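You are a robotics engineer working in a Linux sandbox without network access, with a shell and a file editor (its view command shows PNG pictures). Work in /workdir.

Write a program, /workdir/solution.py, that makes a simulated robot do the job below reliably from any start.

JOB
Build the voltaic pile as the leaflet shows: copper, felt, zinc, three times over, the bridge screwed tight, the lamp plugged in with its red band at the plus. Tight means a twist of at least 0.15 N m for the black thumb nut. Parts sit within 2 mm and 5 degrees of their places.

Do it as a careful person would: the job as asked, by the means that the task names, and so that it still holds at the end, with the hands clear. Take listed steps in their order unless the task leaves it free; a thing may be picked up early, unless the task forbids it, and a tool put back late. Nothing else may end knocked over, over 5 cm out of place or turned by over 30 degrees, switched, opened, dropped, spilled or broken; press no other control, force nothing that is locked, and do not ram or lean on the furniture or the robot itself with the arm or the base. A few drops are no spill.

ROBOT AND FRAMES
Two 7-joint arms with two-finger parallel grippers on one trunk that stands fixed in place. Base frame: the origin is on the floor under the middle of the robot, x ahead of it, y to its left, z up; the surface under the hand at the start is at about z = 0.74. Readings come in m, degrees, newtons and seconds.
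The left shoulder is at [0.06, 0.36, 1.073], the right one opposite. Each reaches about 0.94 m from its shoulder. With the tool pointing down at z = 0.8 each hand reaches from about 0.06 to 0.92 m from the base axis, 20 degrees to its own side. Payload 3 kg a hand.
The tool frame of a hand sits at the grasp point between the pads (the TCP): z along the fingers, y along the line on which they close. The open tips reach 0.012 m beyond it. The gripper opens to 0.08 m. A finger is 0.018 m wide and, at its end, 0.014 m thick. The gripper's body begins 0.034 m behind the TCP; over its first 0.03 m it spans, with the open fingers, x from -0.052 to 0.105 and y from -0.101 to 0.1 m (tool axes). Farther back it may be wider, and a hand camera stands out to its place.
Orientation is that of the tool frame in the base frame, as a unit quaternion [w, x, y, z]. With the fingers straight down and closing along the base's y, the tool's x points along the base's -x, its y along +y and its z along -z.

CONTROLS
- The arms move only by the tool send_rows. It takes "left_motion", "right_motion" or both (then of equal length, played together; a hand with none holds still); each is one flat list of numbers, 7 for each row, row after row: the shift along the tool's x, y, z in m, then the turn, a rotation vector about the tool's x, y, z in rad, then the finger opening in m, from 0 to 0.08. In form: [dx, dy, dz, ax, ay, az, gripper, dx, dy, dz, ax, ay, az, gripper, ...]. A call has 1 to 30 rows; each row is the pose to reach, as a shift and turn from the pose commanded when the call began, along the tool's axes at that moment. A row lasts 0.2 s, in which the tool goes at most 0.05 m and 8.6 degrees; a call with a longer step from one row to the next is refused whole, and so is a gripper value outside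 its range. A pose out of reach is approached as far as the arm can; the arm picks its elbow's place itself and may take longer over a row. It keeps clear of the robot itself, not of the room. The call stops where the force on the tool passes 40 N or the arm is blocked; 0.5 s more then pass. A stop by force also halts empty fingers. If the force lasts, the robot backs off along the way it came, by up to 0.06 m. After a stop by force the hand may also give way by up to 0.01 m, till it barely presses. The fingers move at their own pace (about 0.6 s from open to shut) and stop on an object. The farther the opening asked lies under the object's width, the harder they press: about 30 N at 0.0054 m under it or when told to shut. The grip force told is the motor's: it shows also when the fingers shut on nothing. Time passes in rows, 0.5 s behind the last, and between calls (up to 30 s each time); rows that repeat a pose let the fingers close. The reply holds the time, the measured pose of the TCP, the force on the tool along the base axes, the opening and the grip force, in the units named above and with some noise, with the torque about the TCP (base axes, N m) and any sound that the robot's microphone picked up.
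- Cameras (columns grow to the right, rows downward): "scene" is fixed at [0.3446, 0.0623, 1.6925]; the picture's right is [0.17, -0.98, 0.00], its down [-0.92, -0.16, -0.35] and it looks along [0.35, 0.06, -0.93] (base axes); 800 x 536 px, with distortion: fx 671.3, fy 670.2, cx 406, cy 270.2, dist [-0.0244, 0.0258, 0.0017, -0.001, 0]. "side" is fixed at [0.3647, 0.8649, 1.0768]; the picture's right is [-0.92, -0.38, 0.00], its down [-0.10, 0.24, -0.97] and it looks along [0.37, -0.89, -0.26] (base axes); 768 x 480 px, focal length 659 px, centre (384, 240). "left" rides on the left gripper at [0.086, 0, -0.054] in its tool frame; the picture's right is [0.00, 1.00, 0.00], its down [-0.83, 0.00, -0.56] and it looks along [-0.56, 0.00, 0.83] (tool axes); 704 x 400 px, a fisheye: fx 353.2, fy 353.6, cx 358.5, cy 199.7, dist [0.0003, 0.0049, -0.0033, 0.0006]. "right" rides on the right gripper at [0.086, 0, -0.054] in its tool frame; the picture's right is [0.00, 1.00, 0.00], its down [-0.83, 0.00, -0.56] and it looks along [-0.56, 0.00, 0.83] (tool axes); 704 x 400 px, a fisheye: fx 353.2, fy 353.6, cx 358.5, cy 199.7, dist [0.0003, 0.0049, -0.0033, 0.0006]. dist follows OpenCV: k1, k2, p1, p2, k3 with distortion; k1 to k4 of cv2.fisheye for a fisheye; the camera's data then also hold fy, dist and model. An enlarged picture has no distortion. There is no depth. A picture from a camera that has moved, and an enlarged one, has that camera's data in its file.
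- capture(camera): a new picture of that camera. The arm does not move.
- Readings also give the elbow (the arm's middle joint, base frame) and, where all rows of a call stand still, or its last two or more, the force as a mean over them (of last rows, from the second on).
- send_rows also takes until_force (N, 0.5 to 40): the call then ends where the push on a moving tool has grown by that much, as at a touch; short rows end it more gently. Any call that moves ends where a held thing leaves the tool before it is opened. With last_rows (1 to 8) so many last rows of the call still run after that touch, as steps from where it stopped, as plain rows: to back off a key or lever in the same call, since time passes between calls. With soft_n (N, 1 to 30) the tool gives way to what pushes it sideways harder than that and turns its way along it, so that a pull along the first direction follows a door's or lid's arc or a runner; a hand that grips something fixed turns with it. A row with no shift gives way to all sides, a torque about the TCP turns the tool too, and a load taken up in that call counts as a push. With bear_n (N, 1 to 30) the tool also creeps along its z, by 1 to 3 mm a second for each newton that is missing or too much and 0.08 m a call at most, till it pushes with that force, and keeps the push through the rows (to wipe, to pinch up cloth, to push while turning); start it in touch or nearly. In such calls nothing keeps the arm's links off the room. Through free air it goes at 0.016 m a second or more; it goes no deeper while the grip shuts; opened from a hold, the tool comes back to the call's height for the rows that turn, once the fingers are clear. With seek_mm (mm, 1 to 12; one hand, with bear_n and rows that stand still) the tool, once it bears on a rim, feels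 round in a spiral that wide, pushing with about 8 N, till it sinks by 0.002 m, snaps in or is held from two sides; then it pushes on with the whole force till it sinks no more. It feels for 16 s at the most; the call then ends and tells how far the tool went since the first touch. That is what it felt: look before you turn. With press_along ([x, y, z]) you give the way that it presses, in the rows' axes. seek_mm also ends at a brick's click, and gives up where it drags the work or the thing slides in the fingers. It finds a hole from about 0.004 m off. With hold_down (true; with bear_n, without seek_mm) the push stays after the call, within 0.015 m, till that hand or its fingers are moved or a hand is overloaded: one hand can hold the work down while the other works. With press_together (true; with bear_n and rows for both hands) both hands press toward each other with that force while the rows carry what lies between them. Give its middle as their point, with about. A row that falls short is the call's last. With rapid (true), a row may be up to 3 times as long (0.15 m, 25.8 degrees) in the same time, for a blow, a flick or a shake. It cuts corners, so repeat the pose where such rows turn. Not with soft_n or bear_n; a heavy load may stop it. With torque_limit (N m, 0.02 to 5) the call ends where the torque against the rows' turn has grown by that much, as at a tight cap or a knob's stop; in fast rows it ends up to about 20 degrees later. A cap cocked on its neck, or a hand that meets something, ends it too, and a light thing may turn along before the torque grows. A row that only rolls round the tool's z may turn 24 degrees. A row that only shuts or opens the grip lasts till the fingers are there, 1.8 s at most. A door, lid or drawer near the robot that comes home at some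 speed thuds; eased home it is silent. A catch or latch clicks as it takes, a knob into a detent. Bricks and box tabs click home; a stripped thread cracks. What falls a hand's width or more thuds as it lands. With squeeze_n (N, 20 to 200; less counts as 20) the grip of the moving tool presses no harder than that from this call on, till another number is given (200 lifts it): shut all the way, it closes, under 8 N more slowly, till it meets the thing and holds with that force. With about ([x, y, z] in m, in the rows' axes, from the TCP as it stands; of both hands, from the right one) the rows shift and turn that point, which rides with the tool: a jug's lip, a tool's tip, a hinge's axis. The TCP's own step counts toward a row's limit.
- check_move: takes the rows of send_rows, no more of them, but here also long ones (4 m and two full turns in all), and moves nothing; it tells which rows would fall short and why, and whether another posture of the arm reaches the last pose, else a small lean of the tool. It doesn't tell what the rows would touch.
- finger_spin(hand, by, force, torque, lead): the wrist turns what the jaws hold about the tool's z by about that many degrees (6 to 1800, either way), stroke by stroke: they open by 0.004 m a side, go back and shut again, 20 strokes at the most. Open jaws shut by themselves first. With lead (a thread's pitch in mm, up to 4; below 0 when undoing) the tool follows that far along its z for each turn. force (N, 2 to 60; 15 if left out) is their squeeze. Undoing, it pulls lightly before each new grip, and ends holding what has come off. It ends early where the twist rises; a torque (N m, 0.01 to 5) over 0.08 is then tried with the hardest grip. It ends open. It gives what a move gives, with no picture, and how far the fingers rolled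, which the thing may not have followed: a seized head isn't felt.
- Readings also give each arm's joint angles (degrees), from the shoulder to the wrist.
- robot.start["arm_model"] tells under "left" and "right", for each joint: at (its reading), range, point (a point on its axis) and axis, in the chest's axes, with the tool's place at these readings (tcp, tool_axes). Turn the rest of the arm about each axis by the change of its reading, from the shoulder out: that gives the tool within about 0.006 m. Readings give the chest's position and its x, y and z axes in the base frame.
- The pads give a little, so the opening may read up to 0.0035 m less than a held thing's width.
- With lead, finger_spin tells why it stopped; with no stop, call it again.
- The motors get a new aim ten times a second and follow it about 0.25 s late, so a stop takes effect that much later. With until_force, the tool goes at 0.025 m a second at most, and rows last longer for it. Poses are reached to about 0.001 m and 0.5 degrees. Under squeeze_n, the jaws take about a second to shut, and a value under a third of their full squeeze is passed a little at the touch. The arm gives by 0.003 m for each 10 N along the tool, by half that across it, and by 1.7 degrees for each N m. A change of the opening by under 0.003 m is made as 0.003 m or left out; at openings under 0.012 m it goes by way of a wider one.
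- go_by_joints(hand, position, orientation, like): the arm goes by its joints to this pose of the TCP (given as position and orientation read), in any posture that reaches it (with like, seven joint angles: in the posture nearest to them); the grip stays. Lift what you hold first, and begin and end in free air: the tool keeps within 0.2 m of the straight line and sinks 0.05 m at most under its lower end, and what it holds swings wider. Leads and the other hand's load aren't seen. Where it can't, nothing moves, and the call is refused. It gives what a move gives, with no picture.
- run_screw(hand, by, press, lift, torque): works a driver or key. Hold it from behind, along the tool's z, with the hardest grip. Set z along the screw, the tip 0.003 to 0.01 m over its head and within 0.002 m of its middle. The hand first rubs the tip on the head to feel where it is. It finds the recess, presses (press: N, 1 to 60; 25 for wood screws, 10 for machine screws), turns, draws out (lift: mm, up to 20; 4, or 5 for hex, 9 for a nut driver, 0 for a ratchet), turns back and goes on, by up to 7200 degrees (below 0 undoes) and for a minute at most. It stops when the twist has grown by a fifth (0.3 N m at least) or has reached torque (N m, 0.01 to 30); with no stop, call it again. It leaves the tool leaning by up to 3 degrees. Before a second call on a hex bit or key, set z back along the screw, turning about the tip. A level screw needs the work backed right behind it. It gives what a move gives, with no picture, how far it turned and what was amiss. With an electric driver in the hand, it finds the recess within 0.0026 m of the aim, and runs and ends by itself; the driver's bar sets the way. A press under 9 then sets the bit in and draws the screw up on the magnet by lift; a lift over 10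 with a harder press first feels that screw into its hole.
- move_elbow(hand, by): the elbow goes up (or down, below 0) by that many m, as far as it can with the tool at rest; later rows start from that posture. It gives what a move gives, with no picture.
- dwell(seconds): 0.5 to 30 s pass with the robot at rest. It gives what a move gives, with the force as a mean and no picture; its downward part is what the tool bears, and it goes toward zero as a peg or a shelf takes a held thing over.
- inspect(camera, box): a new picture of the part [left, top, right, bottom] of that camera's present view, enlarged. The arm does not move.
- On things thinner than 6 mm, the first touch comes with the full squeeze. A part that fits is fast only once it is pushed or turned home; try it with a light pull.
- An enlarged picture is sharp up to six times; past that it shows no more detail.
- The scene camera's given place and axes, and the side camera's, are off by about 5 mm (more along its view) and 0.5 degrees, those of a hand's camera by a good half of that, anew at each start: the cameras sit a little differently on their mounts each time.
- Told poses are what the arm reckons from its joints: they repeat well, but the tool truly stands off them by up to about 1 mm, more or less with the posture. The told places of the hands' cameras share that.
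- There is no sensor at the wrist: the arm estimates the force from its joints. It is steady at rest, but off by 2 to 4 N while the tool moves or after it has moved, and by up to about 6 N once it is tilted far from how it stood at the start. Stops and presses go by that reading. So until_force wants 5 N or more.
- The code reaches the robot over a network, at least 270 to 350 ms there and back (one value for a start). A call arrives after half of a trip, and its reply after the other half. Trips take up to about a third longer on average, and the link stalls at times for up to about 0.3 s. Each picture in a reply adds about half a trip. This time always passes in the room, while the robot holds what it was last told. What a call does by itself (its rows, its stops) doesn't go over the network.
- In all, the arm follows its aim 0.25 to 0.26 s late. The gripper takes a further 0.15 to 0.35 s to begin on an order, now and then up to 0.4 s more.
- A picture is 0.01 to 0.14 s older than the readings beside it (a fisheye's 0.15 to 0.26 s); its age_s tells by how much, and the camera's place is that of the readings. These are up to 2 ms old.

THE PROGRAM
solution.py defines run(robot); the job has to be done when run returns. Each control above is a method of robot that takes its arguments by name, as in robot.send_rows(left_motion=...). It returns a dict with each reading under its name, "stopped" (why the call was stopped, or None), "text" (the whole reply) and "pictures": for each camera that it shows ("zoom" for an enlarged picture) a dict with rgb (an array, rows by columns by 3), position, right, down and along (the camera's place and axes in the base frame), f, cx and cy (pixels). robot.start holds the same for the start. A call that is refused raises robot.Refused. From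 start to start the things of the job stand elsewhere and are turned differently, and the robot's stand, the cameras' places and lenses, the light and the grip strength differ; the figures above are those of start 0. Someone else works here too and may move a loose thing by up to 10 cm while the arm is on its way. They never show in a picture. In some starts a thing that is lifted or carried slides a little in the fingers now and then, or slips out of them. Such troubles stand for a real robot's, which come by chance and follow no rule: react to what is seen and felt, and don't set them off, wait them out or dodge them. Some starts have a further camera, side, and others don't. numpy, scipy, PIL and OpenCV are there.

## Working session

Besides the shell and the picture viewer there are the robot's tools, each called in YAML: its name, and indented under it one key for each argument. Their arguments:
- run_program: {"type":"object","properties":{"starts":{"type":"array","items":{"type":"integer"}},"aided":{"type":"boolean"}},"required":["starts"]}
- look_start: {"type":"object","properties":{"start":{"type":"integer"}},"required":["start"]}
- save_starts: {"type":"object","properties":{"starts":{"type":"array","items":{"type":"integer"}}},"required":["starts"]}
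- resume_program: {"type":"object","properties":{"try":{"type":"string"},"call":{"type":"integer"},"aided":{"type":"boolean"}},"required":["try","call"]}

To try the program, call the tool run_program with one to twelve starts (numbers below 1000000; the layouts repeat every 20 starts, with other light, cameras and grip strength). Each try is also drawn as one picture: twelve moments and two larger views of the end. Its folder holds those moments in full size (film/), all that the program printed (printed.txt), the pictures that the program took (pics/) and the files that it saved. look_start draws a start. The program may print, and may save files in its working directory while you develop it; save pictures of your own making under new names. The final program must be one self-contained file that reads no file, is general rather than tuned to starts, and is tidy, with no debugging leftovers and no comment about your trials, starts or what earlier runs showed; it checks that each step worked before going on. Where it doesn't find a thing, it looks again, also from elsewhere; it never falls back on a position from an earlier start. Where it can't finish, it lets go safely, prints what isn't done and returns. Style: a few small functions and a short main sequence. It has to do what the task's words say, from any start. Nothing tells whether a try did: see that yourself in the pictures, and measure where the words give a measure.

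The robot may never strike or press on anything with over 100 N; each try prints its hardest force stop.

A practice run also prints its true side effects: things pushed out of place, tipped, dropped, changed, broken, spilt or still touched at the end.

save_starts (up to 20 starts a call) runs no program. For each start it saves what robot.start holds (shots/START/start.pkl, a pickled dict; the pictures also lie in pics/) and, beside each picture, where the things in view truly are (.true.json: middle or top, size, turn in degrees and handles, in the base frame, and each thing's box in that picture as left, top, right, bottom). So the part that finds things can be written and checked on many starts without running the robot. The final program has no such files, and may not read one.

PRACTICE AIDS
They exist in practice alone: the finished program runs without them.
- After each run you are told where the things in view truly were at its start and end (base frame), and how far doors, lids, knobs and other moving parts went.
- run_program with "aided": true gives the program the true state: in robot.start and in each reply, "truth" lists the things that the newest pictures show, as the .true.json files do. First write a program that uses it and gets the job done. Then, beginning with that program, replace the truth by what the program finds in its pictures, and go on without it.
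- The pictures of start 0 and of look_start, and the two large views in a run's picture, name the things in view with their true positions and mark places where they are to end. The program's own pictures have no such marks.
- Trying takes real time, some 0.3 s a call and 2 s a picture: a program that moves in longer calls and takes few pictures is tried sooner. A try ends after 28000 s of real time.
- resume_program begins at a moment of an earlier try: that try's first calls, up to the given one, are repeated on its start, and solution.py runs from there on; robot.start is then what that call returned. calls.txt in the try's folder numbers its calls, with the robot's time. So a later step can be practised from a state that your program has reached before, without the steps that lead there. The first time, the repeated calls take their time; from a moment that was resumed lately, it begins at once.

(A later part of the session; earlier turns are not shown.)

View /workdir/runs/056_start181/film.png

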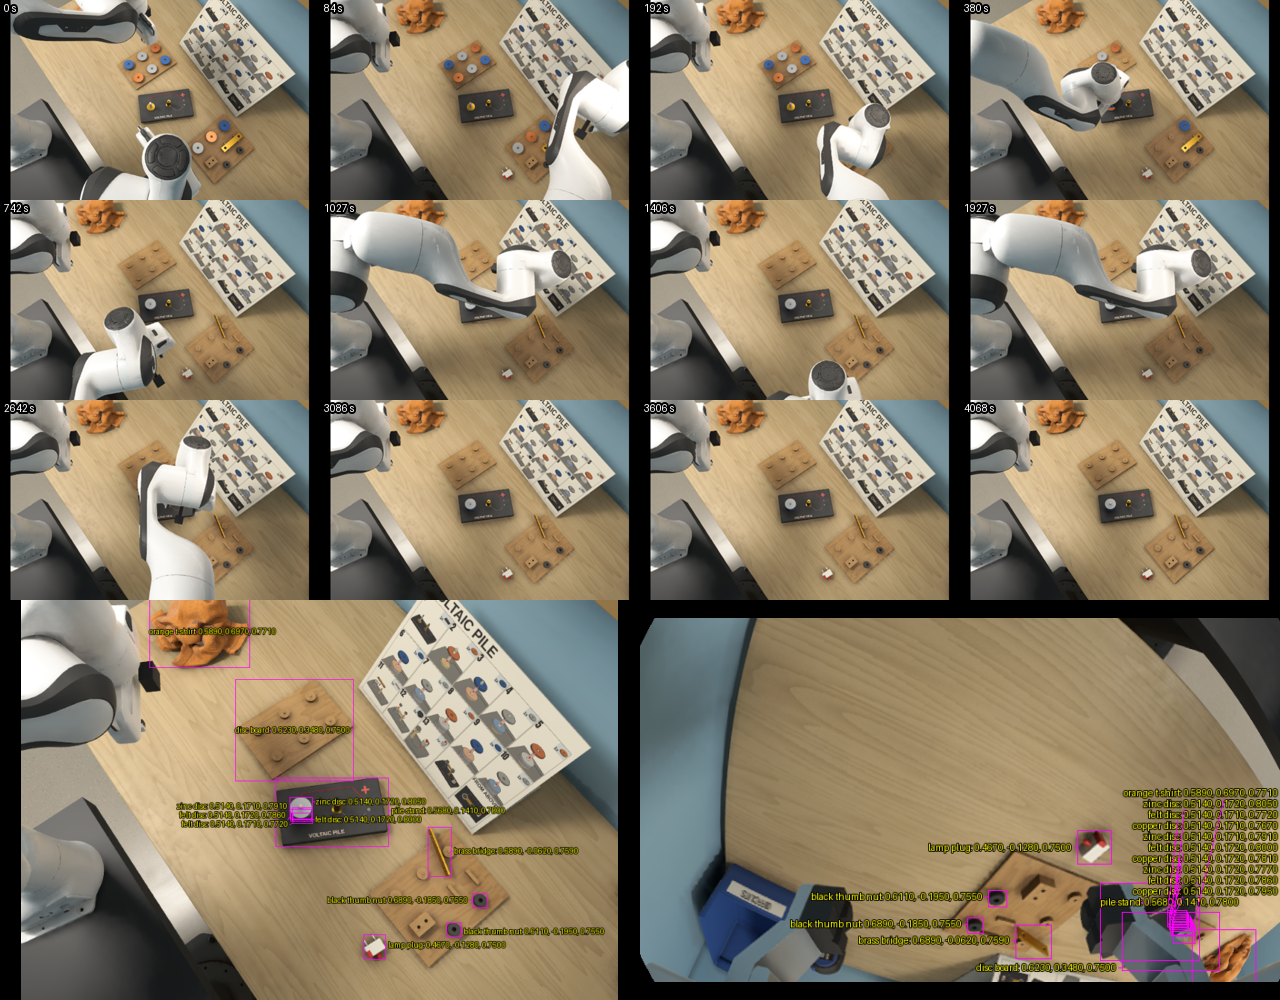

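```bash
cd /workdir; sed -n 330,760p solution.py
```

```text
    """How much each pixel looks like each colour class, judged against the table's tint."""
    light, red, yellow = tones(rgb)
    red, yellow = red - wood[0], yellow - wood[1]
    wooden = (abs(red - 0.05) < 0.12) & (abs(yellow - 0.08) < 0.17)
    light = light - np.median(light[wooden] if wooden.any() else light)
    grey = ramp(yellow, -0.1, -0.2) * ramp(yellow, -0.7, -0.55) * ramp(red, 0.05, -0.05)
    glare = ramp(rgb[..., 0], 235, 250) * ramp(light, 0.1, 0.2) * ramp(yellow, -0.12, -0.02)
    sheen = ramp(red + yellow, 0.1, 0.2) * ramp(light, 0.06, 0.14)
    brass, scarlet = ramp(yellow - red, 0.25, 0.45), ramp(red - yellow, 0.1, 0.3) * ramp(red, 0.1, 0.25)
    copper = np.maximum.reduce([ramp(red + yellow, 0.38, 0.5), sheen, glare]) * (1 - brass) * (1 - scarlet)
    return np.stack([grey, grey * ramp(light, -0.15, -0.35), ramp(light, -1.3, -1.9), grey * ramp(light, -0.7, -0.5),
                     ramp(yellow, -0.55, -0.7), copper, np.maximum(brass, 0.6 * glare), scarlet])


class View:
    """A picture of a hand camera. base and fix correct its told pose; wood is the table's tint in it."""

    def __init__(self, picture, base=np.eye(4), fix=np.eye(4), wood=None):
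        axes = np.column_stack([picture["right"], picture["down"], picture["along"]])
        self.told = base @ pose(picture["position"], Rotation.from_matrix(axes).as_matrix())
        self.pose = self.told @ fix
        self.focal = np.array([picture["f"], picture.get("fy", picture["f"])])
        self.centre = np.array([picture["cx"], picture["cy"]]) - 0.25
        self.fisheye = [*picture["dist"][::-1], 1] if picture.get("model") == "fisheye" else None
        self.image = cv2.GaussianBlur(picture["rgb"].astype(np.float32), (0, 0), 0.7)
        self.size = np.array(self.image.shape[1::-1])
        self.wood = wood or tuple(np.median(tone) for tone in tones(self.image[:230, 100:-100])[1:])
        self.colours = colour_classes(self.image, self.wood)

    def project(self, points):
        c = (points - self.pose[:3, 3]) @ self.pose[:3, :3]
        if self.fisheye is None:
            scale = 1 / np.maximum(c[..., 2], MM)
        else:
            r = np.hypot(c[..., 0], c[..., 1]) + 1e-12
            theta = np.arctan2(r, c[..., 2])
            scale = theta * np.polyval(self.fisheye, theta ** 2) / r
        return c[..., :2] * scale[..., None] * self.focal + self.centre

    def inside(self, pixels, margin=3):
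        return ((pixels > margin) & (pixels < self.size - 1 - margin)).all(-1)

    def colour_at(self, colour, points):
        """How much the points look like that colour class, from 0 to 1; 0.4 out of view."""
        pixels = self.project(points)
        col, row = np.moveaxis(np.clip(pixels + 0.5, 0, self.size - 1).astype(int), -1, 0)
        return np.where(self.inside(pixels, 0), self.colours[colour, row, col], 0.4)


def paint_match(view, model, poses):
    """For each pose: the area that has the model's colours less the area that hasn't, and the share that has."""
    points = carry(poses, model.paint[:, :3])
    to_eye = view.pose[:3, 3] - points
    facing = np.sum(model.paint[:, 3:6] @ np.swapaxes(poses[..., :3, :3], -1, -2) * to_eye, -1)
    area = model.paint[:, 6] * np.maximum(facing, 0) / np.linalg.norm(to_eye, axis=-1) ** 3
    right = np.sum(area * view.colour_at(model.paint[:, 7].astype(int), points), -1)
    return 2 * right - area.sum(-1), right / (area.sum(-1) + 1e-9)


def edge_points(view, edges, T):
    """Where the edges lie as the camera sees them, their outward directions, and which are visible."""
    R = T[:3, :3].T
    points = carry(T, edges[:, :3])
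    to_eye = unit(view.pose[:3, 3] - points)
    outward = unit(np.cross(edges[:, 3:6] @ R, to_eye))
    visible = (np.sum(edges[:, 6:9] @ R * to_eye, 1) >= 0) & (np.sum(edges[:, 9:12] @ R * to_eye, 1) <= 0)
    return points + outward * edges[:, 15:], outward, visible


def seek_edges(view, edges, T, reach):
    """Looks across each edge, reach mm to both sides. Gives for the edges that it finds: their rows,
    the pixels found, the normals and the pixels per mm; and how many edges were in view."""
    points, outward, visible = edge_points(view, edges, T)
    pixels = view.project(points)
    visible &= view.inside(pixels)
    tangent = unit(view.project(points + edges[:, 3:6] @ T[:3, :3].T * MM) - pixels)
    normal = tangent[:, ::-1] * [1, -1]
    scale = np.sum(normal * (view.project(points + outward * MM) - pixels), 1)
    normal, scale = normal * np.sign(scale)[:, None], np.abs(scale) + 1e-9
    n = int(np.clip(2 * reach * np.median(scale), 3, 120)) + 3
    across = np.arange(-n, n + 1) / 2
    strip = (pixels[:, None] + across[:, None] * normal[:, None]).astype(np.float32)
    profile = sum(cv2.remap(view.image, strip + np.float32(side * tangent[:, None]), None, cv2.INTER_CUBIC,
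                            borderMode=cv2.BORDER_REPLICATE) for side in (-1.5, 0, 1.5)) / 3
    slope, colour, across = (profile[:, :-4] - profile[:, 4:]) / 2, edges[:, 12:15], across[3:-3]
    strength = np.where(colour.any(1)[:, None], np.einsum("nsc,nc->ns", slope, colour), np.linalg.norm(slope, axis=2))
    before, here, after = strength[:, :-2], strength[:, 1:-1], strength[:, 2:]
    peaks = np.where((here >= before) & (here > after) & (here > 3), here * np.exp(-(across / across[-1]) ** 2), 0)
    found = visible & peaks.any(1)
    best = peaks.argmax(1)[found]
    a, b, c = before[found, best], here[found, best], after[found, best]
    offset = across[best] + (a - c) / (a - 2 * b + c) / 4
    return edges[found], pixels[found] + offset[:, None] * normal[found], normal[found], scale[found], visible.sum()


def fit(view, model, start, spread, reaches=(3, 2, 1, 0.6), axes=np.eye(3)):
    """Fits the model's edges to the picture. spread tells how far start may be off (mm and degrees, along axes).
    Gives the pose and the share of the edges in view that fit."""
    x, prior = np.zeros(6), 1 / np.square(spread)
    for reach in reaches:
        rows, pixels, normal, scale, in_view = seek_edges(view, model.edges, nudge(start, x, axes), reach)
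        if len(rows) < 12:
            return start, 0.0

        def misses(step):
            seen = view.project(edge_points(view, rows, nudge(start, step, axes))[0])
            return np.sum((seen - pixels) * normal, 1) / scale

        noise = 0.1 + 0.3 / scale
        miss = misses(x)
        J = np.column_stack([(misses(x + 0.01 * e) - miss) / 0.01 for e in np.eye(6)])
        for _ in range(5):
            weight = 40 / len(rows) / noise ** 2 / (1 + (miss / np.maximum(noise, reach / 4)) ** 2)
            step = -np.linalg.solve(J.T * weight @ J + np.diag(prior), J.T @ (weight * miss) + prior * x)
            x, miss = x + step, miss + J @ step
    return nudge(start, x, axes), np.sum(abs(miss) < 0.2 + 0.4 / scale) / max(in_view, len(model.edges) / 8)


def best_first(fits):
    return sorted(fits, key=lambda found: -found[1])


def best_fit(view, model, start, spread, axes=np.eye(3), enough=0.7):
    """Like fit, but begins anew from poses round about for as long as the result is poor."""
    random, best = np.random.default_rng(0), (start, 0.0)
    for tries in range(16):
        begin = nudge(start, random.normal(size=6) * spread * min(tries, 1), axes)
        best = best_first([best, fit(view, model, begin, spread, (4, 2.5, 1.5, 1, 0.6), axes)])[0]
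        if best[1] > enough:
            break
    return best


def seeds(view, model, colour, around, radius):
    """Spots like the model's of that colour, as points at the height of its top."""
    size = model.spots[colour]
    step = max(2, size / 10)
    span = np.arange(-radius - 3 * size, radius + 3 * size, step) * MM
    grid = np.stack(np.broadcast_arrays(around[0] + span[:, None], around[1] + span,
                                        TABLE + (model.levels[0] + 2 * model.half[2]) * MM), -1)
    plane = view.colour_at(colour, grid).astype(np.float32)
    spot = cv2.GaussianBlur(plane, (0, 0), 0.5 * size / step) - cv2.GaussianBlur(plane, (0, 0), 1.3 * size / step)
    peaks = (spot == maximum_filter(spot, int(2 * size / step))) & (spot > 0.12)
    peaks &= view.inside(view.project(grid)) & (np.linalg.norm(grid[..., :2] - around[:2], axis=-1) < radius * MM)
    return grid[peaks][np.argsort(-spot[peaks])[:10]]


def paint_fit(view, model, seed, rest):
    """The pose near a seed in which the model, resting in that way, covers its colours best."""
    size, random = max(model.half), np.random.default_rng(0)
    offsets = np.linspace(-1, 1, 7) * (18 if RED in model.spots else size / 4)
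    steps = [(dx, dy, 0, 0, 0, yaw) for dx, dy, yaw in product(offsets, offsets, model.turnings(rest, 15))]
    poses = nudge(pose((*seed[:2], TABLE + model.levels[0] * MM)), steps) @ rest
    for scale in 0.75 ** np.arange(9):
        best = poses[paint_match(view, model, poses)[0].argmax()]
        spread = np.array([size / 8, size / 8, 0, 0, 0, 5]) * scale
        poses = nudge(best, np.vstack([np.zeros(6), random.normal(size=(60, 6)) * spread]))
    return best


def rated(view, model, T, share, doubt):
    """A fitted pose with its quality."""
    return T, share * paint_match(view, model, T)[1] - doubt - (not -6 < model.level(T) < HOLDER_TOP + 1)


def settle(view, model, guess, unlikely=0.0):
    """Fits a thing that is seen about as guessed. Most likely it lies flat at a known height, but it may lean."""
    ray, fits = model.centre(guess) - view.pose[:3, 3], []
    for level in model.levels:
        start = shift(*ray / ray[2] * (level - model.level(guess))) @ guess
        for spread, doubt in ((FLAT, 0), (LEANING, 0.15)):
            T, share = fit(view, model, start, spread, (3, 2, 1.4, 1, 0.6))
            fits.append(rated(view, model, T, share, unlikely + doubt + 0.03 * (level != model.levels[0])))
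    return best_first(fits)[0]


def guesses(view, model, around, radius):
    """Poses within radius mm of a point in which the model has about the right colours."""
    poses = [paint_fit(view, model, seed, rest) for colour in model.spots
             for seed, rest in product(seeds(view, model, colour, around, radius), model.rests)]
    return [T for T in poses if paint_match(view, model, T)[1] > 0.45]


def detect(view, model, around, radius):
    """The poses of the things like the model within radius mm of a point, the likeliest first."""
    kept = []
    for T, quality in best_first(settle(view, model, guess) for guess in guesses(view, model, around, radius)):
        ray = unit(model.centre(T) - view.pose[:3, 3])
        offsets = [np.linalg.norm(np.cross(model.centre(other) - model.centre(T), ray)) for other in kept]
        if quality > 0.25 and min(offsets, default=1) > 1.8 * min(model.half[:2]) * MM:
            kept.append(T)
    return kept


def identify(view, model, hint):
    """The likeliest pose of a thing that was last seen at the hint, and its quality."""
    found = [settle(view, model, levelled(hint, 30)), rated(view, model, *fit(view, model, hint, LEANING), 0.15)]
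    found += [settle(view, model, guess, 0.04) for guess in guesses(view, model, model.centre(hint), 35)]
    for T, quality in best_first(found)[:6]:
        if quality > 0.25 and best_first(found)[0][1] < 0.75:
            found.append(rated(view, model, *best_fit(view, model, T, LEANING, enough=0.9), 0.15))
    return best_first(found)[0]


# ---------------------------------------------------------------- one arm and its camera

CLEAR = TABLE + 0.1     # nothing of the kit reaches this height
UPPER_ARM, FOREARM, WRIST_OFFSET, HAND = 0.3266, 0.3928, 0.088, 0.207     # the arm's lengths, m
FOREARM_CRANK = 0.21    # rad between the forearm's axis and the line from the elbow to the wrist


def hand_pose(position, yaw, lean=0):
    """The tool pointing down. At yaw 0 its camera is on the robot's side; lean lifts the camera's side."""
    return pose(position) @ turn("z", yaw) @ turn("y", 180 + lean)


def parked(sign):
    return hand_pose((0.38, 0.03 + 0.41 * sign, 1.0), -30 * sign)


def hand_shape(jaws):
    """Points on the fingers, palm, camera and wrist, in the tool frame."""
    j = jaws / 2
    sheets = [(-9, 9, j - 3, j + 14.5, 12), (-9, 9, j, j + 16, -7), (-10, 10, j, j + 27, -20),
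              (-21, 21, 0, 101, -34), (-31, -31, 0, 101, -50), (31, 31, 0, 101, -50), (-52, -28, 0, 18, -43),
              (38, 66, 0, 5, -76), (74, 74, 0, 13, -61), (84, 84, 0, 13, -54), (94, 94, 0, 13, -47),
              (102, 102, 0, 13, -57), (109, 109, 0, 13, -68)]     # from x, to x, from y, to y, z
    points = [(x, y * side, z) for x0, x1, y0, y1, z in sheets for side in (1, -1)
              for x in np.linspace(x0, x1, int(np.ceil((x1 - x0) / 9)) + 1)
              for y in np.linspace(y0, y1, int(np.ceil((y1 - y0) / 9)) + 1)]
    wrist = [(r * np.cos(a), r * np.sin(a), z) for r, z in ((48, -100), (65, -125), (70, -160), (70, -200), (70, -240))
             for a in np.arange(0, 6.2, 0.26)]
    return np.array(points + wrist) * MM


class Arm:
    def __init__(self, robot, side):
        self.robot, self.side, self.sign = robot, side, 1 if side == "left" else -1
        self.shoulder = np.add(robot.start["chest position"], [0.06, 0.36 * self.sign, 0])
        self.base, self.fix, self.wood = np.eye(4), np.eye(4), None
        self.jaws = 80                                       # the opening asked for, mm
        self.load, self.held, self.width = None, None, 0     # the kind, pose and width of the part in the hand
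        self.note(robot.start)
        self.lens = View(robot.start["pictures"][side])
        self.mount = inv(self.pose) @ self.lens.told

    def note(self, reply):
        w, x, y, z = reply[self.side + "_orientation"]
        self.pose = self.base @ pose(reply[self.side + "_position"], Rotation.from_quat([x, y, z, w]).as_matrix())
        self.opening, self.reply = reply[self.side + "_opening"] / MM, reply

    def do(self, control, **arguments):
        """Calls one of the robot's controls. Gives the reason why it stopped early, if it did."""
        try:
            self.note(control(**arguments))
        except self.robot.Refused as refusal:
            raise Mishap(f"the robot refused a move ({refusal})") from refusal
        return self.reply["stopped"] or ""

    def bearing(self, point):
        ahead = point - self.shoulder
        return np.degrees(np.arctan2(ahead[..., 1], ahead[..., 0]))

    def twist(self, T):
        """How far the wrist is turned from the middle of its range, and the yaw counted from that middle."""
        middle = self.bearing(T[..., :3, 3]) - 45 * self.sign
        twist = (heading(T) - middle + 180) % 360 - 180
        return twist, middle + twist

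    def posture(self, T):
        """With the elbow up: the wrist's distance from the shoulder, and the sine of its bend against the forearm."""
        along = T[..., :3, 2]
        flange = T[..., :3, 3] - HAND * along - self.shoulder
        wrist = flange - WRIST_OFFSET * unit(flange - along * np.sum(flange * along, -1, keepdims=True))
        stretch = np.linalg.norm(wrist, axis=-1)
        fold = np.arccos(np.minimum(1, (stretch ** 2 + FOREARM ** 2 - UPPER_ARM ** 2) / (2 * FOREARM * stretch)))
        slope = (np.arcsin(unit(wrist)[..., 2]) - fold - FOREARM_CRANK)[..., None]
        return stretch, np.sum(along * (unit(wrist * [1, 1, 0]) * np.sin(slope) - Z * np.cos(slope)), -1)

    def strain(self, T):
        """How awkward each pose is for the arm; infinite where it is out of reach or too near the other hand."""
        stretch, bend = self.posture(T)
        tilt = angle(T[..., :3, 2], -Z)
        twist = abs(self.twist(T)[0]) + 0.6 * tilt
        to_other = np.minimum(*(np.linalg.norm((point - parked(-self.sign)[:3, 3])[..., :2], axis=-1)
                                for point in (T[..., :3, 3], T[..., :3, 3] - HAND * T[..., :3, 2])))
        possible = (twist < 155) & (tilt < 62) & (stretch < 0.712) & (bend > 0.22) & (to_other > 0.19)
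        near_limits = ramp(stretch, 0.69, 0.712) ** 2 + ramp(to_other, 0.25, 0.19)
        return np.where(possible, (twist / 120) ** 2 + (tilt / 25) ** 2 + 3 * near_limits, np.inf)

    def send(self, poses, start, **options):
        """Plays the poses as rows; tells whether the call ran to its end."""
        steps = inv(start) @ np.array(poses)
        rows = np.column_stack([steps[:, :3, 3], Rotation.from_matrix(steps[:, :3, :3]).as_rotvec(),
                                np.full(len(steps), self.jaws * MM)])
        stopped = self.do(self.robot.send_rows, **{self.side + "_motion": rows.ravel().tolist()}, **options)
        if "left the tool" in stopped:
            self.do(self.robot.dwell, seconds=1.5)
        if self.load and self.opening < 0.7 * self.width:
            self.load = None
            self.grip(self.width + 12)
            raise Mishap("the part slipped out of the fingers")
        return not stopped

    def move(self, goal, pace=40, **options):
        """Goes straight to the goal at pace mm a row, turning the way that the wrist allows."""
        start = self.pose
        if gap(start, goal)[1] < 0.35:
            goal = pose(goal[:3, 3], start[:3, :3])
        spin = self.twist(goal)[1] - self.twist(start)[1]
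        way, lean = difference(start, goal)[:3], difference(start, turn("z", -spin) @ goal)[3:]
        n = int(np.ceil(max(np.linalg.norm(way) / pace, (abs(spin) + np.linalg.norm(lean)) / 8, 0.1)))
        poses = [nudge(nudge(start, [*way * s, *lean * s]), [0, 0, 0, 0, 0, spin * s]) for s in np.arange(n + 1) / n]
        poses += [poses[-1]] * 4
        batch = 6 if np.linalg.norm(lean) > 32 else 18 if abs(spin) > 90 else 30
        for i in range(0, n, batch):
            if i and not options:
                self.lift_elbow()
            if not self.send(poses[i + 1:i + 1 + batch], poses[i], **options):
                return False
        return True

    def rise(self, height, pace=40, **options):
        return self.move(shift(z=height) @ self.pose, pace, **options)

    def press(self, force, rows, **options):
        """Pushes straight down with that force."""
        self.send([self.pose] * rows, self.pose, bear_n=force, press_along=(-self.pose[2, :3]).tolist(), **options)

    def height_over(self, T):
        return (self.pose[2, 3] - T[2, 3]) / MM

    def underside(self, T):
        """The height of the lowest point of the hand and its load."""
        lowest = carry(T, hand_shape(self.jaws))[:, 2].min()
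        return min(lowest, carry(T @ self.held, np.vstack(solids(self.load)))[:, 2].min()) if self.load else lowest

    def reach(self, goal):
        for pace in (30 if self.load else 45, 20):
            self.move(goal, pace)
            if (gap(self.pose, goal) < 4).all():
                return
        self.retreat()
        raise Mishap(f"the {self.side} hand didn't get where it was sent")

    def retreat(self):
        """Takes an arm that is stuck, or whose wrist has flipped over, back to the posture in which it began."""
        home = np.array([0.5, 0.25 * self.sign, 1.0])
        self.rise(max(0, CLEAR - self.underside(self.pose)) / MM)
        self.move(pose(0.6 * home + 0.4 * self.pose[:3, 3], self.pose[:3, :3]))
        if self.underside(self.pose) > CLEAR + 0.04:
            self.do(self.robot.go_by_joints, hand=self.side, position=home.tolist(), orientation=[0, 0, 1, 0],
                    like=self.robot.start[self.side + "_joint angles"])

    def lift_elbow(self):
        """Brings an elbow that has swung out sideways back up, away from the room's walls."""
        ahead = unit((self.pose[:3, 3] - 0.2 * self.pose[:3, 2] - self.shoulder) * [1, 1, 0])
        if abs(np.cross(ahead, self.reply[self.side + "_elbow"] - self.shoulder)[2]) > 0.055:
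            self.do(self.robot.move_elbow, hand=self.side, by=0.3)

    def travel(self, goal, jaws=None):
        """Goes to the goal by a way that leads over everything on the table; empty jaws open on the way."""
        height = CLEAR + max(T[2, 3] - self.underside(T) for T in (self.pose, goal))
        up, over = (shift(z=max(0, height - T[2, 3]) / MM) @ T for T in (self.pose, goal))
        far = apart(self.pose, goal) > 8 or gap(self.pose, goal)[1] > 8
        if far and gap(up, self.pose)[0] > 3:
            self.reach(up)
        if far:
            self.lift_elbow()
        if jaws and not self.load:
            self.jaws = jaws
        if far and gap(over, goal)[0] > 3:
            self.reach(over)
        self.reach(goal)

    def grip(self, opening):
        self.jaws = opening
        self.send([self.pose] * 2, self.pose)

    def spin(self, force):
        """Screws the nut between the jaws down by up to two turns. Gives the fingers' turn and whether it got hard."""
        stopped = self.do(self.robot.finger_spin, hand=self.side, by=720, force=force, torque=TWIST, lead=PITCH)
        self.load, self.jaws = None, self.opening
        return self.reply.get("fingers rolled", 0), "twist" in stopped or "too hard" in stopped

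    def let_go(self):
        opening, self.load = min(80, self.opening + (16 if self.load == "felt" else 10)), None
        self.grip(opening)

    def park(self):
        if gap(self.pose, parked(self.sign))[0] > 20:
            self.travel(parked(self.sign))

    def watch(self, point, distance=280, yaw=0, lean=20):
        """Brings the camera to face the point from so many mm away, more slantwise where the reach is short."""
        for slant in sorted(range(-28, 44, 4), key=abs):
            T = turn("z", self.bearing(point)) @ turn("y", -slant) @ hand_pose((0, 0, 0), yaw, lean)
            camera = T @ self.mount
            T[:3, 3] = point - unit(camera[:3, 2] - 0.15 * camera[:3, 1]) * distance * MM - camera[:3, 3]
            T[2, 3] += max(0, CLEAR - self.underside(T))
            if self.strain(T) < 4 + abs(slant) / 4:
                return self.travel(T, 80)
        raise Mishap(f"the {self.side} camera can't be brought there")

    def look(self, point=None, radius=None):
        """The whole picture, or an enlarged one of what lies within radius mm of the point."""
        if point is None:
            picture = self.robot.capture(camera=self.side)["pictures"][self.side]
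        else:
            self.lens.pose = self.pose @ self.mount @ self.fix
            distance = np.linalg.norm(point - self.lens.pose[:3, 3]) / MM
            half = np.clip(self.lens.focal[0] * np.arctan2(radius, distance), 30, 199)
            middle = np.clip(self.lens.project(point), half, self.lens.size - half)
            box = [int(edge) for edge in (*middle - half, *middle + half)]
            picture = self.robot.inspect(camera=self.side, box=box)["pictures"]["zoom"]
        return View(picture, self.base, self.fix, self.wood)

    def look_at(self, model, T):
        return self.look(model.centre(T), min(130, 1.3 * max(model.half) + 10))


def calibrate(arm, stand):
    """Finds how the camera truly sits on the hand, from five views of the stand. Gives the stand's pose."""
    views = []
    for distance, yaw, lean in ((244, 0, 0), (222, -60, 0), (240, 0, 30), (233, 30, -10), (220, 60, 25)):
        arm.watch(stand[:3, 3], distance, yaw - 20 * arm.sign, lean)
        views.append(arm.look(stand[:3, 3], 120))
    for spread in (5, 2, 1, 1):
        seen = []
        for view in views:
            view.pose = view.told @ arm.fix
```

```bash
cd /workdir; sed -n 760,1080p solution.py
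```

```text
            view.pose = view.told @ arm.fix
            reaches = np.array([2, 1.4, 1, 0.6, 0.4, 0.3]) * (spread + 1)
            seen.append(inv(view.pose) @ fit(view, MODELS["stand"], stand, np.full(6, spread), reaches)[0])

        def misses(x):
            fix, place = nudge(np.eye(4), x[:6]), nudge(stand, [*x[6:9], 0, 0, x[9]])
            errors = [difference(place, view.told @ fix @ T) * [1, 1, 1, 2, 2, 2] for view, T in zip(views, seen)]
            return np.concatenate([*errors, x[:3] / 30, x[3:6] / 3])

        x = least_squares(misses, np.zeros(10), loss="soft_l1", f_scale=0.3).x
        arm.fix, stand = nudge(np.eye(4), x[:6]), nudge(stand, [*x[6:9], 0, 0, x[9]])
    if abs(misses(x)).mean() > 0.5:
        arm.fix = np.eye(4)
        raise Mishap("the views of the stand don't agree")
    lift = shift(z=(TABLE - stand[2, 3]) / MM + STAND_TOP)
    arm.base = lift @ arm.base
    arm.note(arm.reply)
    return lift @ stand


# ---------------------------------------------------------------- what stands and lies where

@dataclass(eq=False)
class Part:
    kind: str
    pose: np.ndarray
    quality: float = 1.0

    def has_strayed(self):
        model = MODELS[self.kind]
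        return abs(model.level(self.pose) - model.levels[0]) > 2

    def overlaps(self, other):
        a, b = MODELS[self.kind], MODELS[other.kind]
        distance = np.hypot(*(a.centre(self.pose) - b.centre(other.pose))[:2]) / MM
        return distance < 0.7 * (min(a.half[:2]) + min(b.half[:2]))


def leaflet_steps():
    """The parts in the order in which they go on, each with its seat on the stand."""
    steps, height = [], PLATE_TOP
    for kind in ("copper", "felt", "zinc") * 3:
        steps.append(Part(kind, shift(POST_X, 0, height)))
        height += 2 * MODELS[kind].half[2]
    steps.append(Part("bridge", shift((POST_X + STUD_X) / 2, 0, height)))
    steps += [Part("nut", shift(x, 0, height + 4)) for x in (POST_X, STUD_X)]
    return steps + [Part("plug", shift(SOCKET_X))]


class Relief:
    """The heights of the things on the table. Behind them the leaflet leans back from x = wall."""
    CORNER, CELL = np.array([0.1, -0.9]), 2 * MM

    def __init__(self, things, wall=2):
        heights = np.full((900, 550), TABLE, np.float32)
        for points in sorted(things, key=lambda points: points[:, 2].max()):
            cv2.fillConvexPoly(heights, cv2.convexHull(self.cells(points)), points[:, 2].max())
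        slope = TABLE + 1.25 * (self.CORNER[0] + np.arange(550) * self.CELL - wall)
        heights = np.maximum(heights, slope.astype(np.float32))
        small, large = (cv2.getStructuringElement(cv2.MORPH_ELLIPSE, (n, n)) for n in (3, 7))
        self.layers = [cv2.dilate(heights, small), cv2.dilate(heights, large), cv2.erode(heights, large)]

    def cells(self, points):
        return np.clip((points[..., :2] - self.CORNER) / self.CELL + 0.5, 0, (549, 899)).astype(np.int32)

    def room(self, poses, points):
        """For each pose, the least height of the points over the things (mm), taken a little wider than they are,
        much wider, and narrower."""
        points = carry(poses.astype(np.float32), points.astype(np.float32))
        col, row = np.moveaxis(self.cells(points), -1, 0)
        return [(points[..., 2] - layer[row, col]).min(-1) / MM for layer in self.layers]


class Bench:
    """The two arms, and all that they have seen."""

    def __init__(self, robot):
        self.arms = [Arm(robot, "left"), Arm(robot, "right")]
        self.todo, self.placed, self.loose, self.lost = leaflet_steps(), [], [], Counter()
        self.stand, self.holder, self.boards, self.pegs, self.wall = None, None, [], [], 1.0
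        self.arm, self.aim, self.failed, self.tight = None, None, [], False
        self.last_seen = np.array([0.65, -0.4])     # where a search begins: at first, at the table's right end

    def use(self, arm):
        for other in self.arms:
            if other is not arm:
                other.park()
        self.arm = arm
        return arm

    def arm_for(self, point):
        return self.arms[int(point[1] < 0.1)]

    def get_ready(self):
        for arm in self.arms:
            self.use(arm).watch(np.array([0.47, 0.2 * arm.sign, TABLE]))
            arm.wood = arm.look().wood
            self.stand = keep_trying(lambda: calibrate(arm, self.find_stand(arm)), 3)
        self.search()
        self.note_boards()
        if self.holder is None:
            raise Mishap("the bridge isn't to be seen")
        self.use(self.arm_for(self.holder[:3, 3])).watch(self.holder[:3, 3], 170)
        self.check_holder(self.arm)

    def find_stand(self, arm):
        model = MODELS["stand"]
        for x, y, yaw in ((0.65, 0.08, 0), (0.6, -0.05, 30), (0.6, 0.2, -30), (0.5, 0.08, 0)):
            spot = np.array([x, y, TABLE])
            arm.watch(spot, 300, yaw)
            for T in guesses(arm.look(), model, spot, 280):
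                T, share = best_fit(arm.look_at(model, T), model, T, np.array([5, 5, 3, 1, 1, 2]), enough=0.8)
                if share > 0.45:
                    return levelled(T)
        raise Mishap("the stand isn't to be seen")

    def check_stand(self, arm):
        """Measures the stand anew, and looks for it if it is gone. Gives the motion from its old pose to the new."""
        model, old = MODELS["stand"], self.stand
        T, share = best_fit(arm.look_at(model, old), model, old, np.array([2, 2, 0.2, 0.05, 0.05, 1]), enough=0.35)
        self.stand = T if share > 0.3 else self.find_stand(arm)
        self.stand[2, 3] = old[2, 3]
        return self.stand @ inv(old)

    def check_holder(self, arm):
        """Measures the plug's holder anew, unless it is hidden. Gives the motion from its old pose to the new."""
        model, old = MODELS["holder"], self.holder
        T, share = best_fit(arm.look(old[:3, 3], 45), model, old, np.array([5, 5, 0.5, 0.05, 0.05, 3]))
        self.holder = T if share > 0.5 else old
        return self.holder @ inv(old)

    def free_spot(self, arm):
        """A pose of the hand, upright, over bare table."""
        spots = [np.array([x, y * arm.sign, TABLE]) for x in (0.47, 0.41) for y in (0.2, 0.1, 0.3)]
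        relief = self.relief()
        spot = max(spots, key=lambda spot: relief.room(pose(spot), area(100))[1])
        return hand_pose(spot, arm.bearing(spot))

    def over_stand(self, x, height, arms):
        """The arm that best reaches that point over the stand's middle line, and its pose with the jaws across it."""
        hands = [hand_pose((self.stand @ shift(x, 0, height))[:3, 3], heading(self.stand) + yaw) for yaw in (0, 180)]
        return min(product(arms, hands), key=lambda way: (way[0].strain(way[1]), abs(way[0].twist(way[1])[0])))

    def missing(self):
        known = [part.kind for part in self.loose] + [arm.load for arm in self.arms]
        return Counter(step.kind for step in self.todo) - Counter(known)

    def search(self):
        """Looks the table over, beginning where something was last seen, till all parts are accounted for."""
        inner = product((0.54, 0.73), (-0.32, -0.14, 0.04, 0.22, 0.4))
        outer = product((0.37, 0.63, 0.8), (-0.38, -0.22, -0.05, 0.13, 0.31, 0.5))
        for spots, yaw in (([self.last_seen] * bool(self.boards), 0), (inner, 0), (outer, 40)):
            for spot in sorted(spots, key=lambda spot: np.linalg.norm((spot - self.last_seen) * [1, 2])):
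                self.lost &= self.missing()
                if self.missing() == self.lost:
                    return
                with suppress(Mishap):
                    self.scan(np.array([*spot, TABLE]), yaw)
        self.lost = self.missing()

    def scan(self, spot, yaw):
        """Renews what is known of the loose parts round a spot."""
        arm = self.use(self.arm_for(spot))
        arm.watch(spot, yaw=yaw * -arm.sign)
        view, found = arm.look(spot, 150), []
        for kind in Counter(step.kind for step in self.todo):
            for T in detect(view, MODELS[kind], spot, 150):
                known = [part for part in self.loose
                         if part.kind == kind and apart(part.pose, T) < 6 and part.quality > 0.6]
                if known or self.on_post(T):
                    found += known
                else:
                    found += [part for part in [self.look_closely(kind, T)] if part.quality > 0.45]
        found += [part for part in self.loose if apart(part.pose, pose(spot)) > 90]
        self.loose = []
        for part in sorted(found, key=lambda part: -part.quality):
            if self.missing()[part.kind] and not any(map(part.overlaps, self.loose)):
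                self.loose.append(part)

    def look_closely(self, kind, T):
        """The part as an enlarged picture shows it at or near the pose."""
        model, floor = MODELS[kind], Relief([carry(self.stand, block(110, 60)), *self.boards])
        view = self.arm.look_at(model, T)
        T, quality = identify(view, model, T)
        while floor.room(T, model.body())[2] < -0.3:     # a picture tells the distance least well
            T = shift(*unit(view.pose[:3, 3] - T[:3, 3]) / 2) @ T
        return Part(kind, T, quality)

    def on_post(self, T):
        return any(apart(T, self.stand @ shift(x)) < 15 for x in (POST_X, STUD_X))

    def note_boards(self):
        """The boards, their pegs and the plug's holder are where the parts first lie on them."""
        for part in self.loose:
            foot = pose([*part.pose[:2, 3], TABLE])
            if part.kind == "bridge":
                foot = foot @ turn("z", (heading(part.pose) + 90) % 180 - 90)
                self.holder = foot @ shift(-119, -4.5, HOLDER_TOP) @ turn("z", 90)
                self.boards.append(carry(foot @ shift(-50, 15), block(111, 91, BOARD_TOP)))
                self.boards.append(carry(self.holder, block(15, 22)))
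                self.pegs += [carry(foot @ shift(x), block(3.5, 17, 23)) for x in (-26.5, 21.5)]
            elif part.kind in ("copper", "felt", "zinc"):
                self.boards.append(carry(foot, block(38, 38, BOARD_TOP)))
                self.pegs.append(carry(foot, drum(11, 21)))
        self.wall = max([points[:, 0].max() + 0.012 for points in self.boards] + [self.stand[0, 3] + 0.11])

    def relief(self, without=None):
        things = [carry(self.stand, block(110, 60)), carry(self.stand @ shift(STUD_X), drum(8, 46.5))]
        things += [carry(self.stand @ shift(x), drum(4, POST_TOP)) for x in (POST_X, STUD_X)]
        things += [carry(self.stand @ step.pose, solid) for step in self.placed for solid in solids(step.kind)]
        things += [carry(part.pose, solid) for part in self.loose if part is not without for solid in solids(part.kind)]
        wall = max([self.wall] + [part.pose[0, 3] + 0.022 for part in [*self.loose, without] if part])
        return Relief(things + self.boards + self.pegs, wall)


def keep_trying(action, times):
    for _ in range(times - 1):
        try:
            return action()
        except Mishap as mishap:
            print(f"Trying again: {mishap}.")
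    return action()


# ---------------------------------------------------------------- choosing hands and grips

def grips(kind):
    """The ways to hold a part: poses of the tool in the part's frame, and how little each one is liked."""
    model, ways = MODELS[kind], []

    def add(jaws, lean, bite, aside=0.0, dislike=0.0):     # the fingertips go bite mm past the part's middle
        grip = shift(*model.middle) @ jaws @ turn("y", 180 + lean) @ shift(aside, 0, bite - 12)
        ways.append((grip, dislike + 0.2 * abs(bite - 3.5) + abs(aside) / 5 + abs(jaws[0, 3]) / MM / 20))

    if kind == "plug":
        for yaw, lean, bite in product(range(0, 360, 90), range(0, 360, 10), (5.5, 3, 0.5)):
            add(turn("z", yaw), lean, bite, dislike=yaw % 180 > 0)
        for roll, lean in product((90, -90), range(0, 360, 15)):     # by its rim, clear of the lamp and the pins
            add(turn("x", roll), lean, -max(5.5, 3.5 + 9.5 * abs(np.cos(np.radians(lean)))))
    else:
        holds = {"bridge": [shift(x) for x in (0, -5, 5, -38, 38)], "nut": [np.eye(4), turn("y", 180)]}
        for jaws, lean in product(holds.get(kind, [np.eye(4)]), range(-50, 60, 10)):
            low = (model.half[2] - 1 - 4 * abs(np.sin(np.radians(lean)))) / np.cos(np.radians(lean))
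            bite, aside = (3.5, 3) if kind == "nut" else (4, 5)
            add(jaws, lean, bite)
            add(jaws, lean, min(bite - 1, low), aside * np.sign(lean))     # with the tips' corners, off a flat top
    if kind == "nut":
        for roll, bite in product((90, -90), (7, 3)):     # by its faces
            add(turn("x", roll), 0, bite, dislike=2)
    return map(np.array, zip(*ways))


def jaws_for(kind, grip):
    """The opening that clears the part."""
    return np.ptp(grip[..., :3, 1] @ MODELS[kind].body().T, axis=-1) / MM + 8


class Route:
    """The ways to get a part to its seat. It may be put down and taken anew on the bare table in front,
    to change hands or the grip, and the plug also upright in its holder."""

    def __init__(self, bench, step, source=None):
        self.bench, self.kind, self.relief = bench, step.kind, bench.relief(source)
        tips = (0, 10, -10) if step.kind == "nut" else (0,)     # set down tipped, a nut falls onto its side or collar
        yaws = range(0, 360, max(MODELS[step.kind].symmetry, 15))
        self.turns = np.array([turn("z", yaw) @ turn("y", tip) for tip, yaw in product(tips, yaws)])
        self.tipped = np.where(self.turns[:, 2, 2:3] < 0.99, np.inf, 0)
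        self.names, self.stops = map(np.array, zip(*self.possible_stops(step)))
        self.grips, dislikes = grips(step.kind)
        costs = np.array([self.stop_costs(arm, self.grips) for arm in bench.arms])     # arm, stop, turn, grip
        put, take = costs.min(2), (costs + self.tipped).min(2)
        self.to_go = np.where(self.names == "seat", 0, np.inf)
        for _ in range(4):
            self.in_hand = (put + self.to_go[:, None]).min(1) + dislikes
            self.to_go = np.minimum(self.to_go, 6 + (take + self.in_hand[:, None]).min((0, 2)))

    def possible_stops(self, step):
        """The names and poses of the places where the part can be let go, its seat first."""
        model = MODELS[step.kind]
        seat = step.pose if step.kind in ("nut", "plug") else shift(step.pose[0, 3] / MM, 0, POST_TOP - ON_POST)
        stops = [("seat", self.bench.stand @ seat)]
        if step.kind == "plug":
            stops += [("holder", self.bench.holder @ shift(z=3) @ turn("z", yaw)) for yaw in (0, 180)]
        lying = [turn("z", yaw) @ rest for rest in model.rests for yaw in model.turnings(rest, 30)]
        for y in (-0.18, 0.03, 0.24):
            spots = [pose((x, y, TABLE)) for x in (0.47, 0.41)]
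            free = [spot for spot in spots if self.relief.room(spot, area(60))[1] > -1]
            stops += [("table", spot @ T) for spot, T in product(free[:1], lying) if model.level(spot @ T) < 1]
        return stops

    def costs(self, arm, places, grips):
        """How awkward it is to hold the part at each place, in each of its like turns, with each grip."""
        hands = places[:, None, None] @ self.turns[:, None] @ grips
        costs = arm.strain(hands)
        jaws = np.broadcast_to(jaws_for(self.kind, grips).round(), costs.shape)
        for opening in np.unique(jaws):
            open_to = np.isfinite(costs) & (jaws == opening)
            close, wide, _ = self.relief.room(hands[open_to], hand_shape(opening))
            costs[open_to] += np.where(close > 0.4, 2 * ramp(wide, 0.4, -2) + 0.5 * ramp(wide, 4, 0), np.inf)
        failures = [(np.linalg.norm(hands[..., :3, 3] - T[:3, 3], axis=-1) < 20 * MM)
                    & (angle(hands[..., :3, 0], T[:3, 0]) < 25) for side, T in self.bench.failed if side == arm.side]
        return costs + 3 * sum(failures) ** 2

    def stop_costs(self, arm, grips):
        costs = self.costs(arm, self.stops, grips) + 2 * np.isinf(self.tipped)
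        tilt = angle(grips[:, :3, 2], -Z)
        centred = np.linalg.norm(grips[:, :2, 3], axis=1) < 2 * MM
        costs[0] += np.where((tilt < 4) & centred if self.kind == "nut" else tilt < 32, self.tipped, np.inf)
        return costs

    def best_pick(self, part):
        """The cost, the arm and the grip for taking the part from where it lies."""
        costs = np.array([self.costs(arm, part.pose[None], self.grips)[0] for arm in self.bench.arms])
        costs += self.in_hand[:, None] + self.tipped
        arm, copy, grip = np.unravel_index(costs.argmin(), costs.shape)
        return costs.min(), self.bench.arms[arm], self.turns[copy] @ self.grips[grip]

    def best_stop(self, arm):
        """Where the part in the hand should go next: the stop's name and the part's pose there."""
        costs = self.stop_costs(arm, inv(arm.held)[None])[..., 0] + self.to_go[:, None]
        stop, copy = np.unravel_index(costs.argmin(), costs.shape)
```

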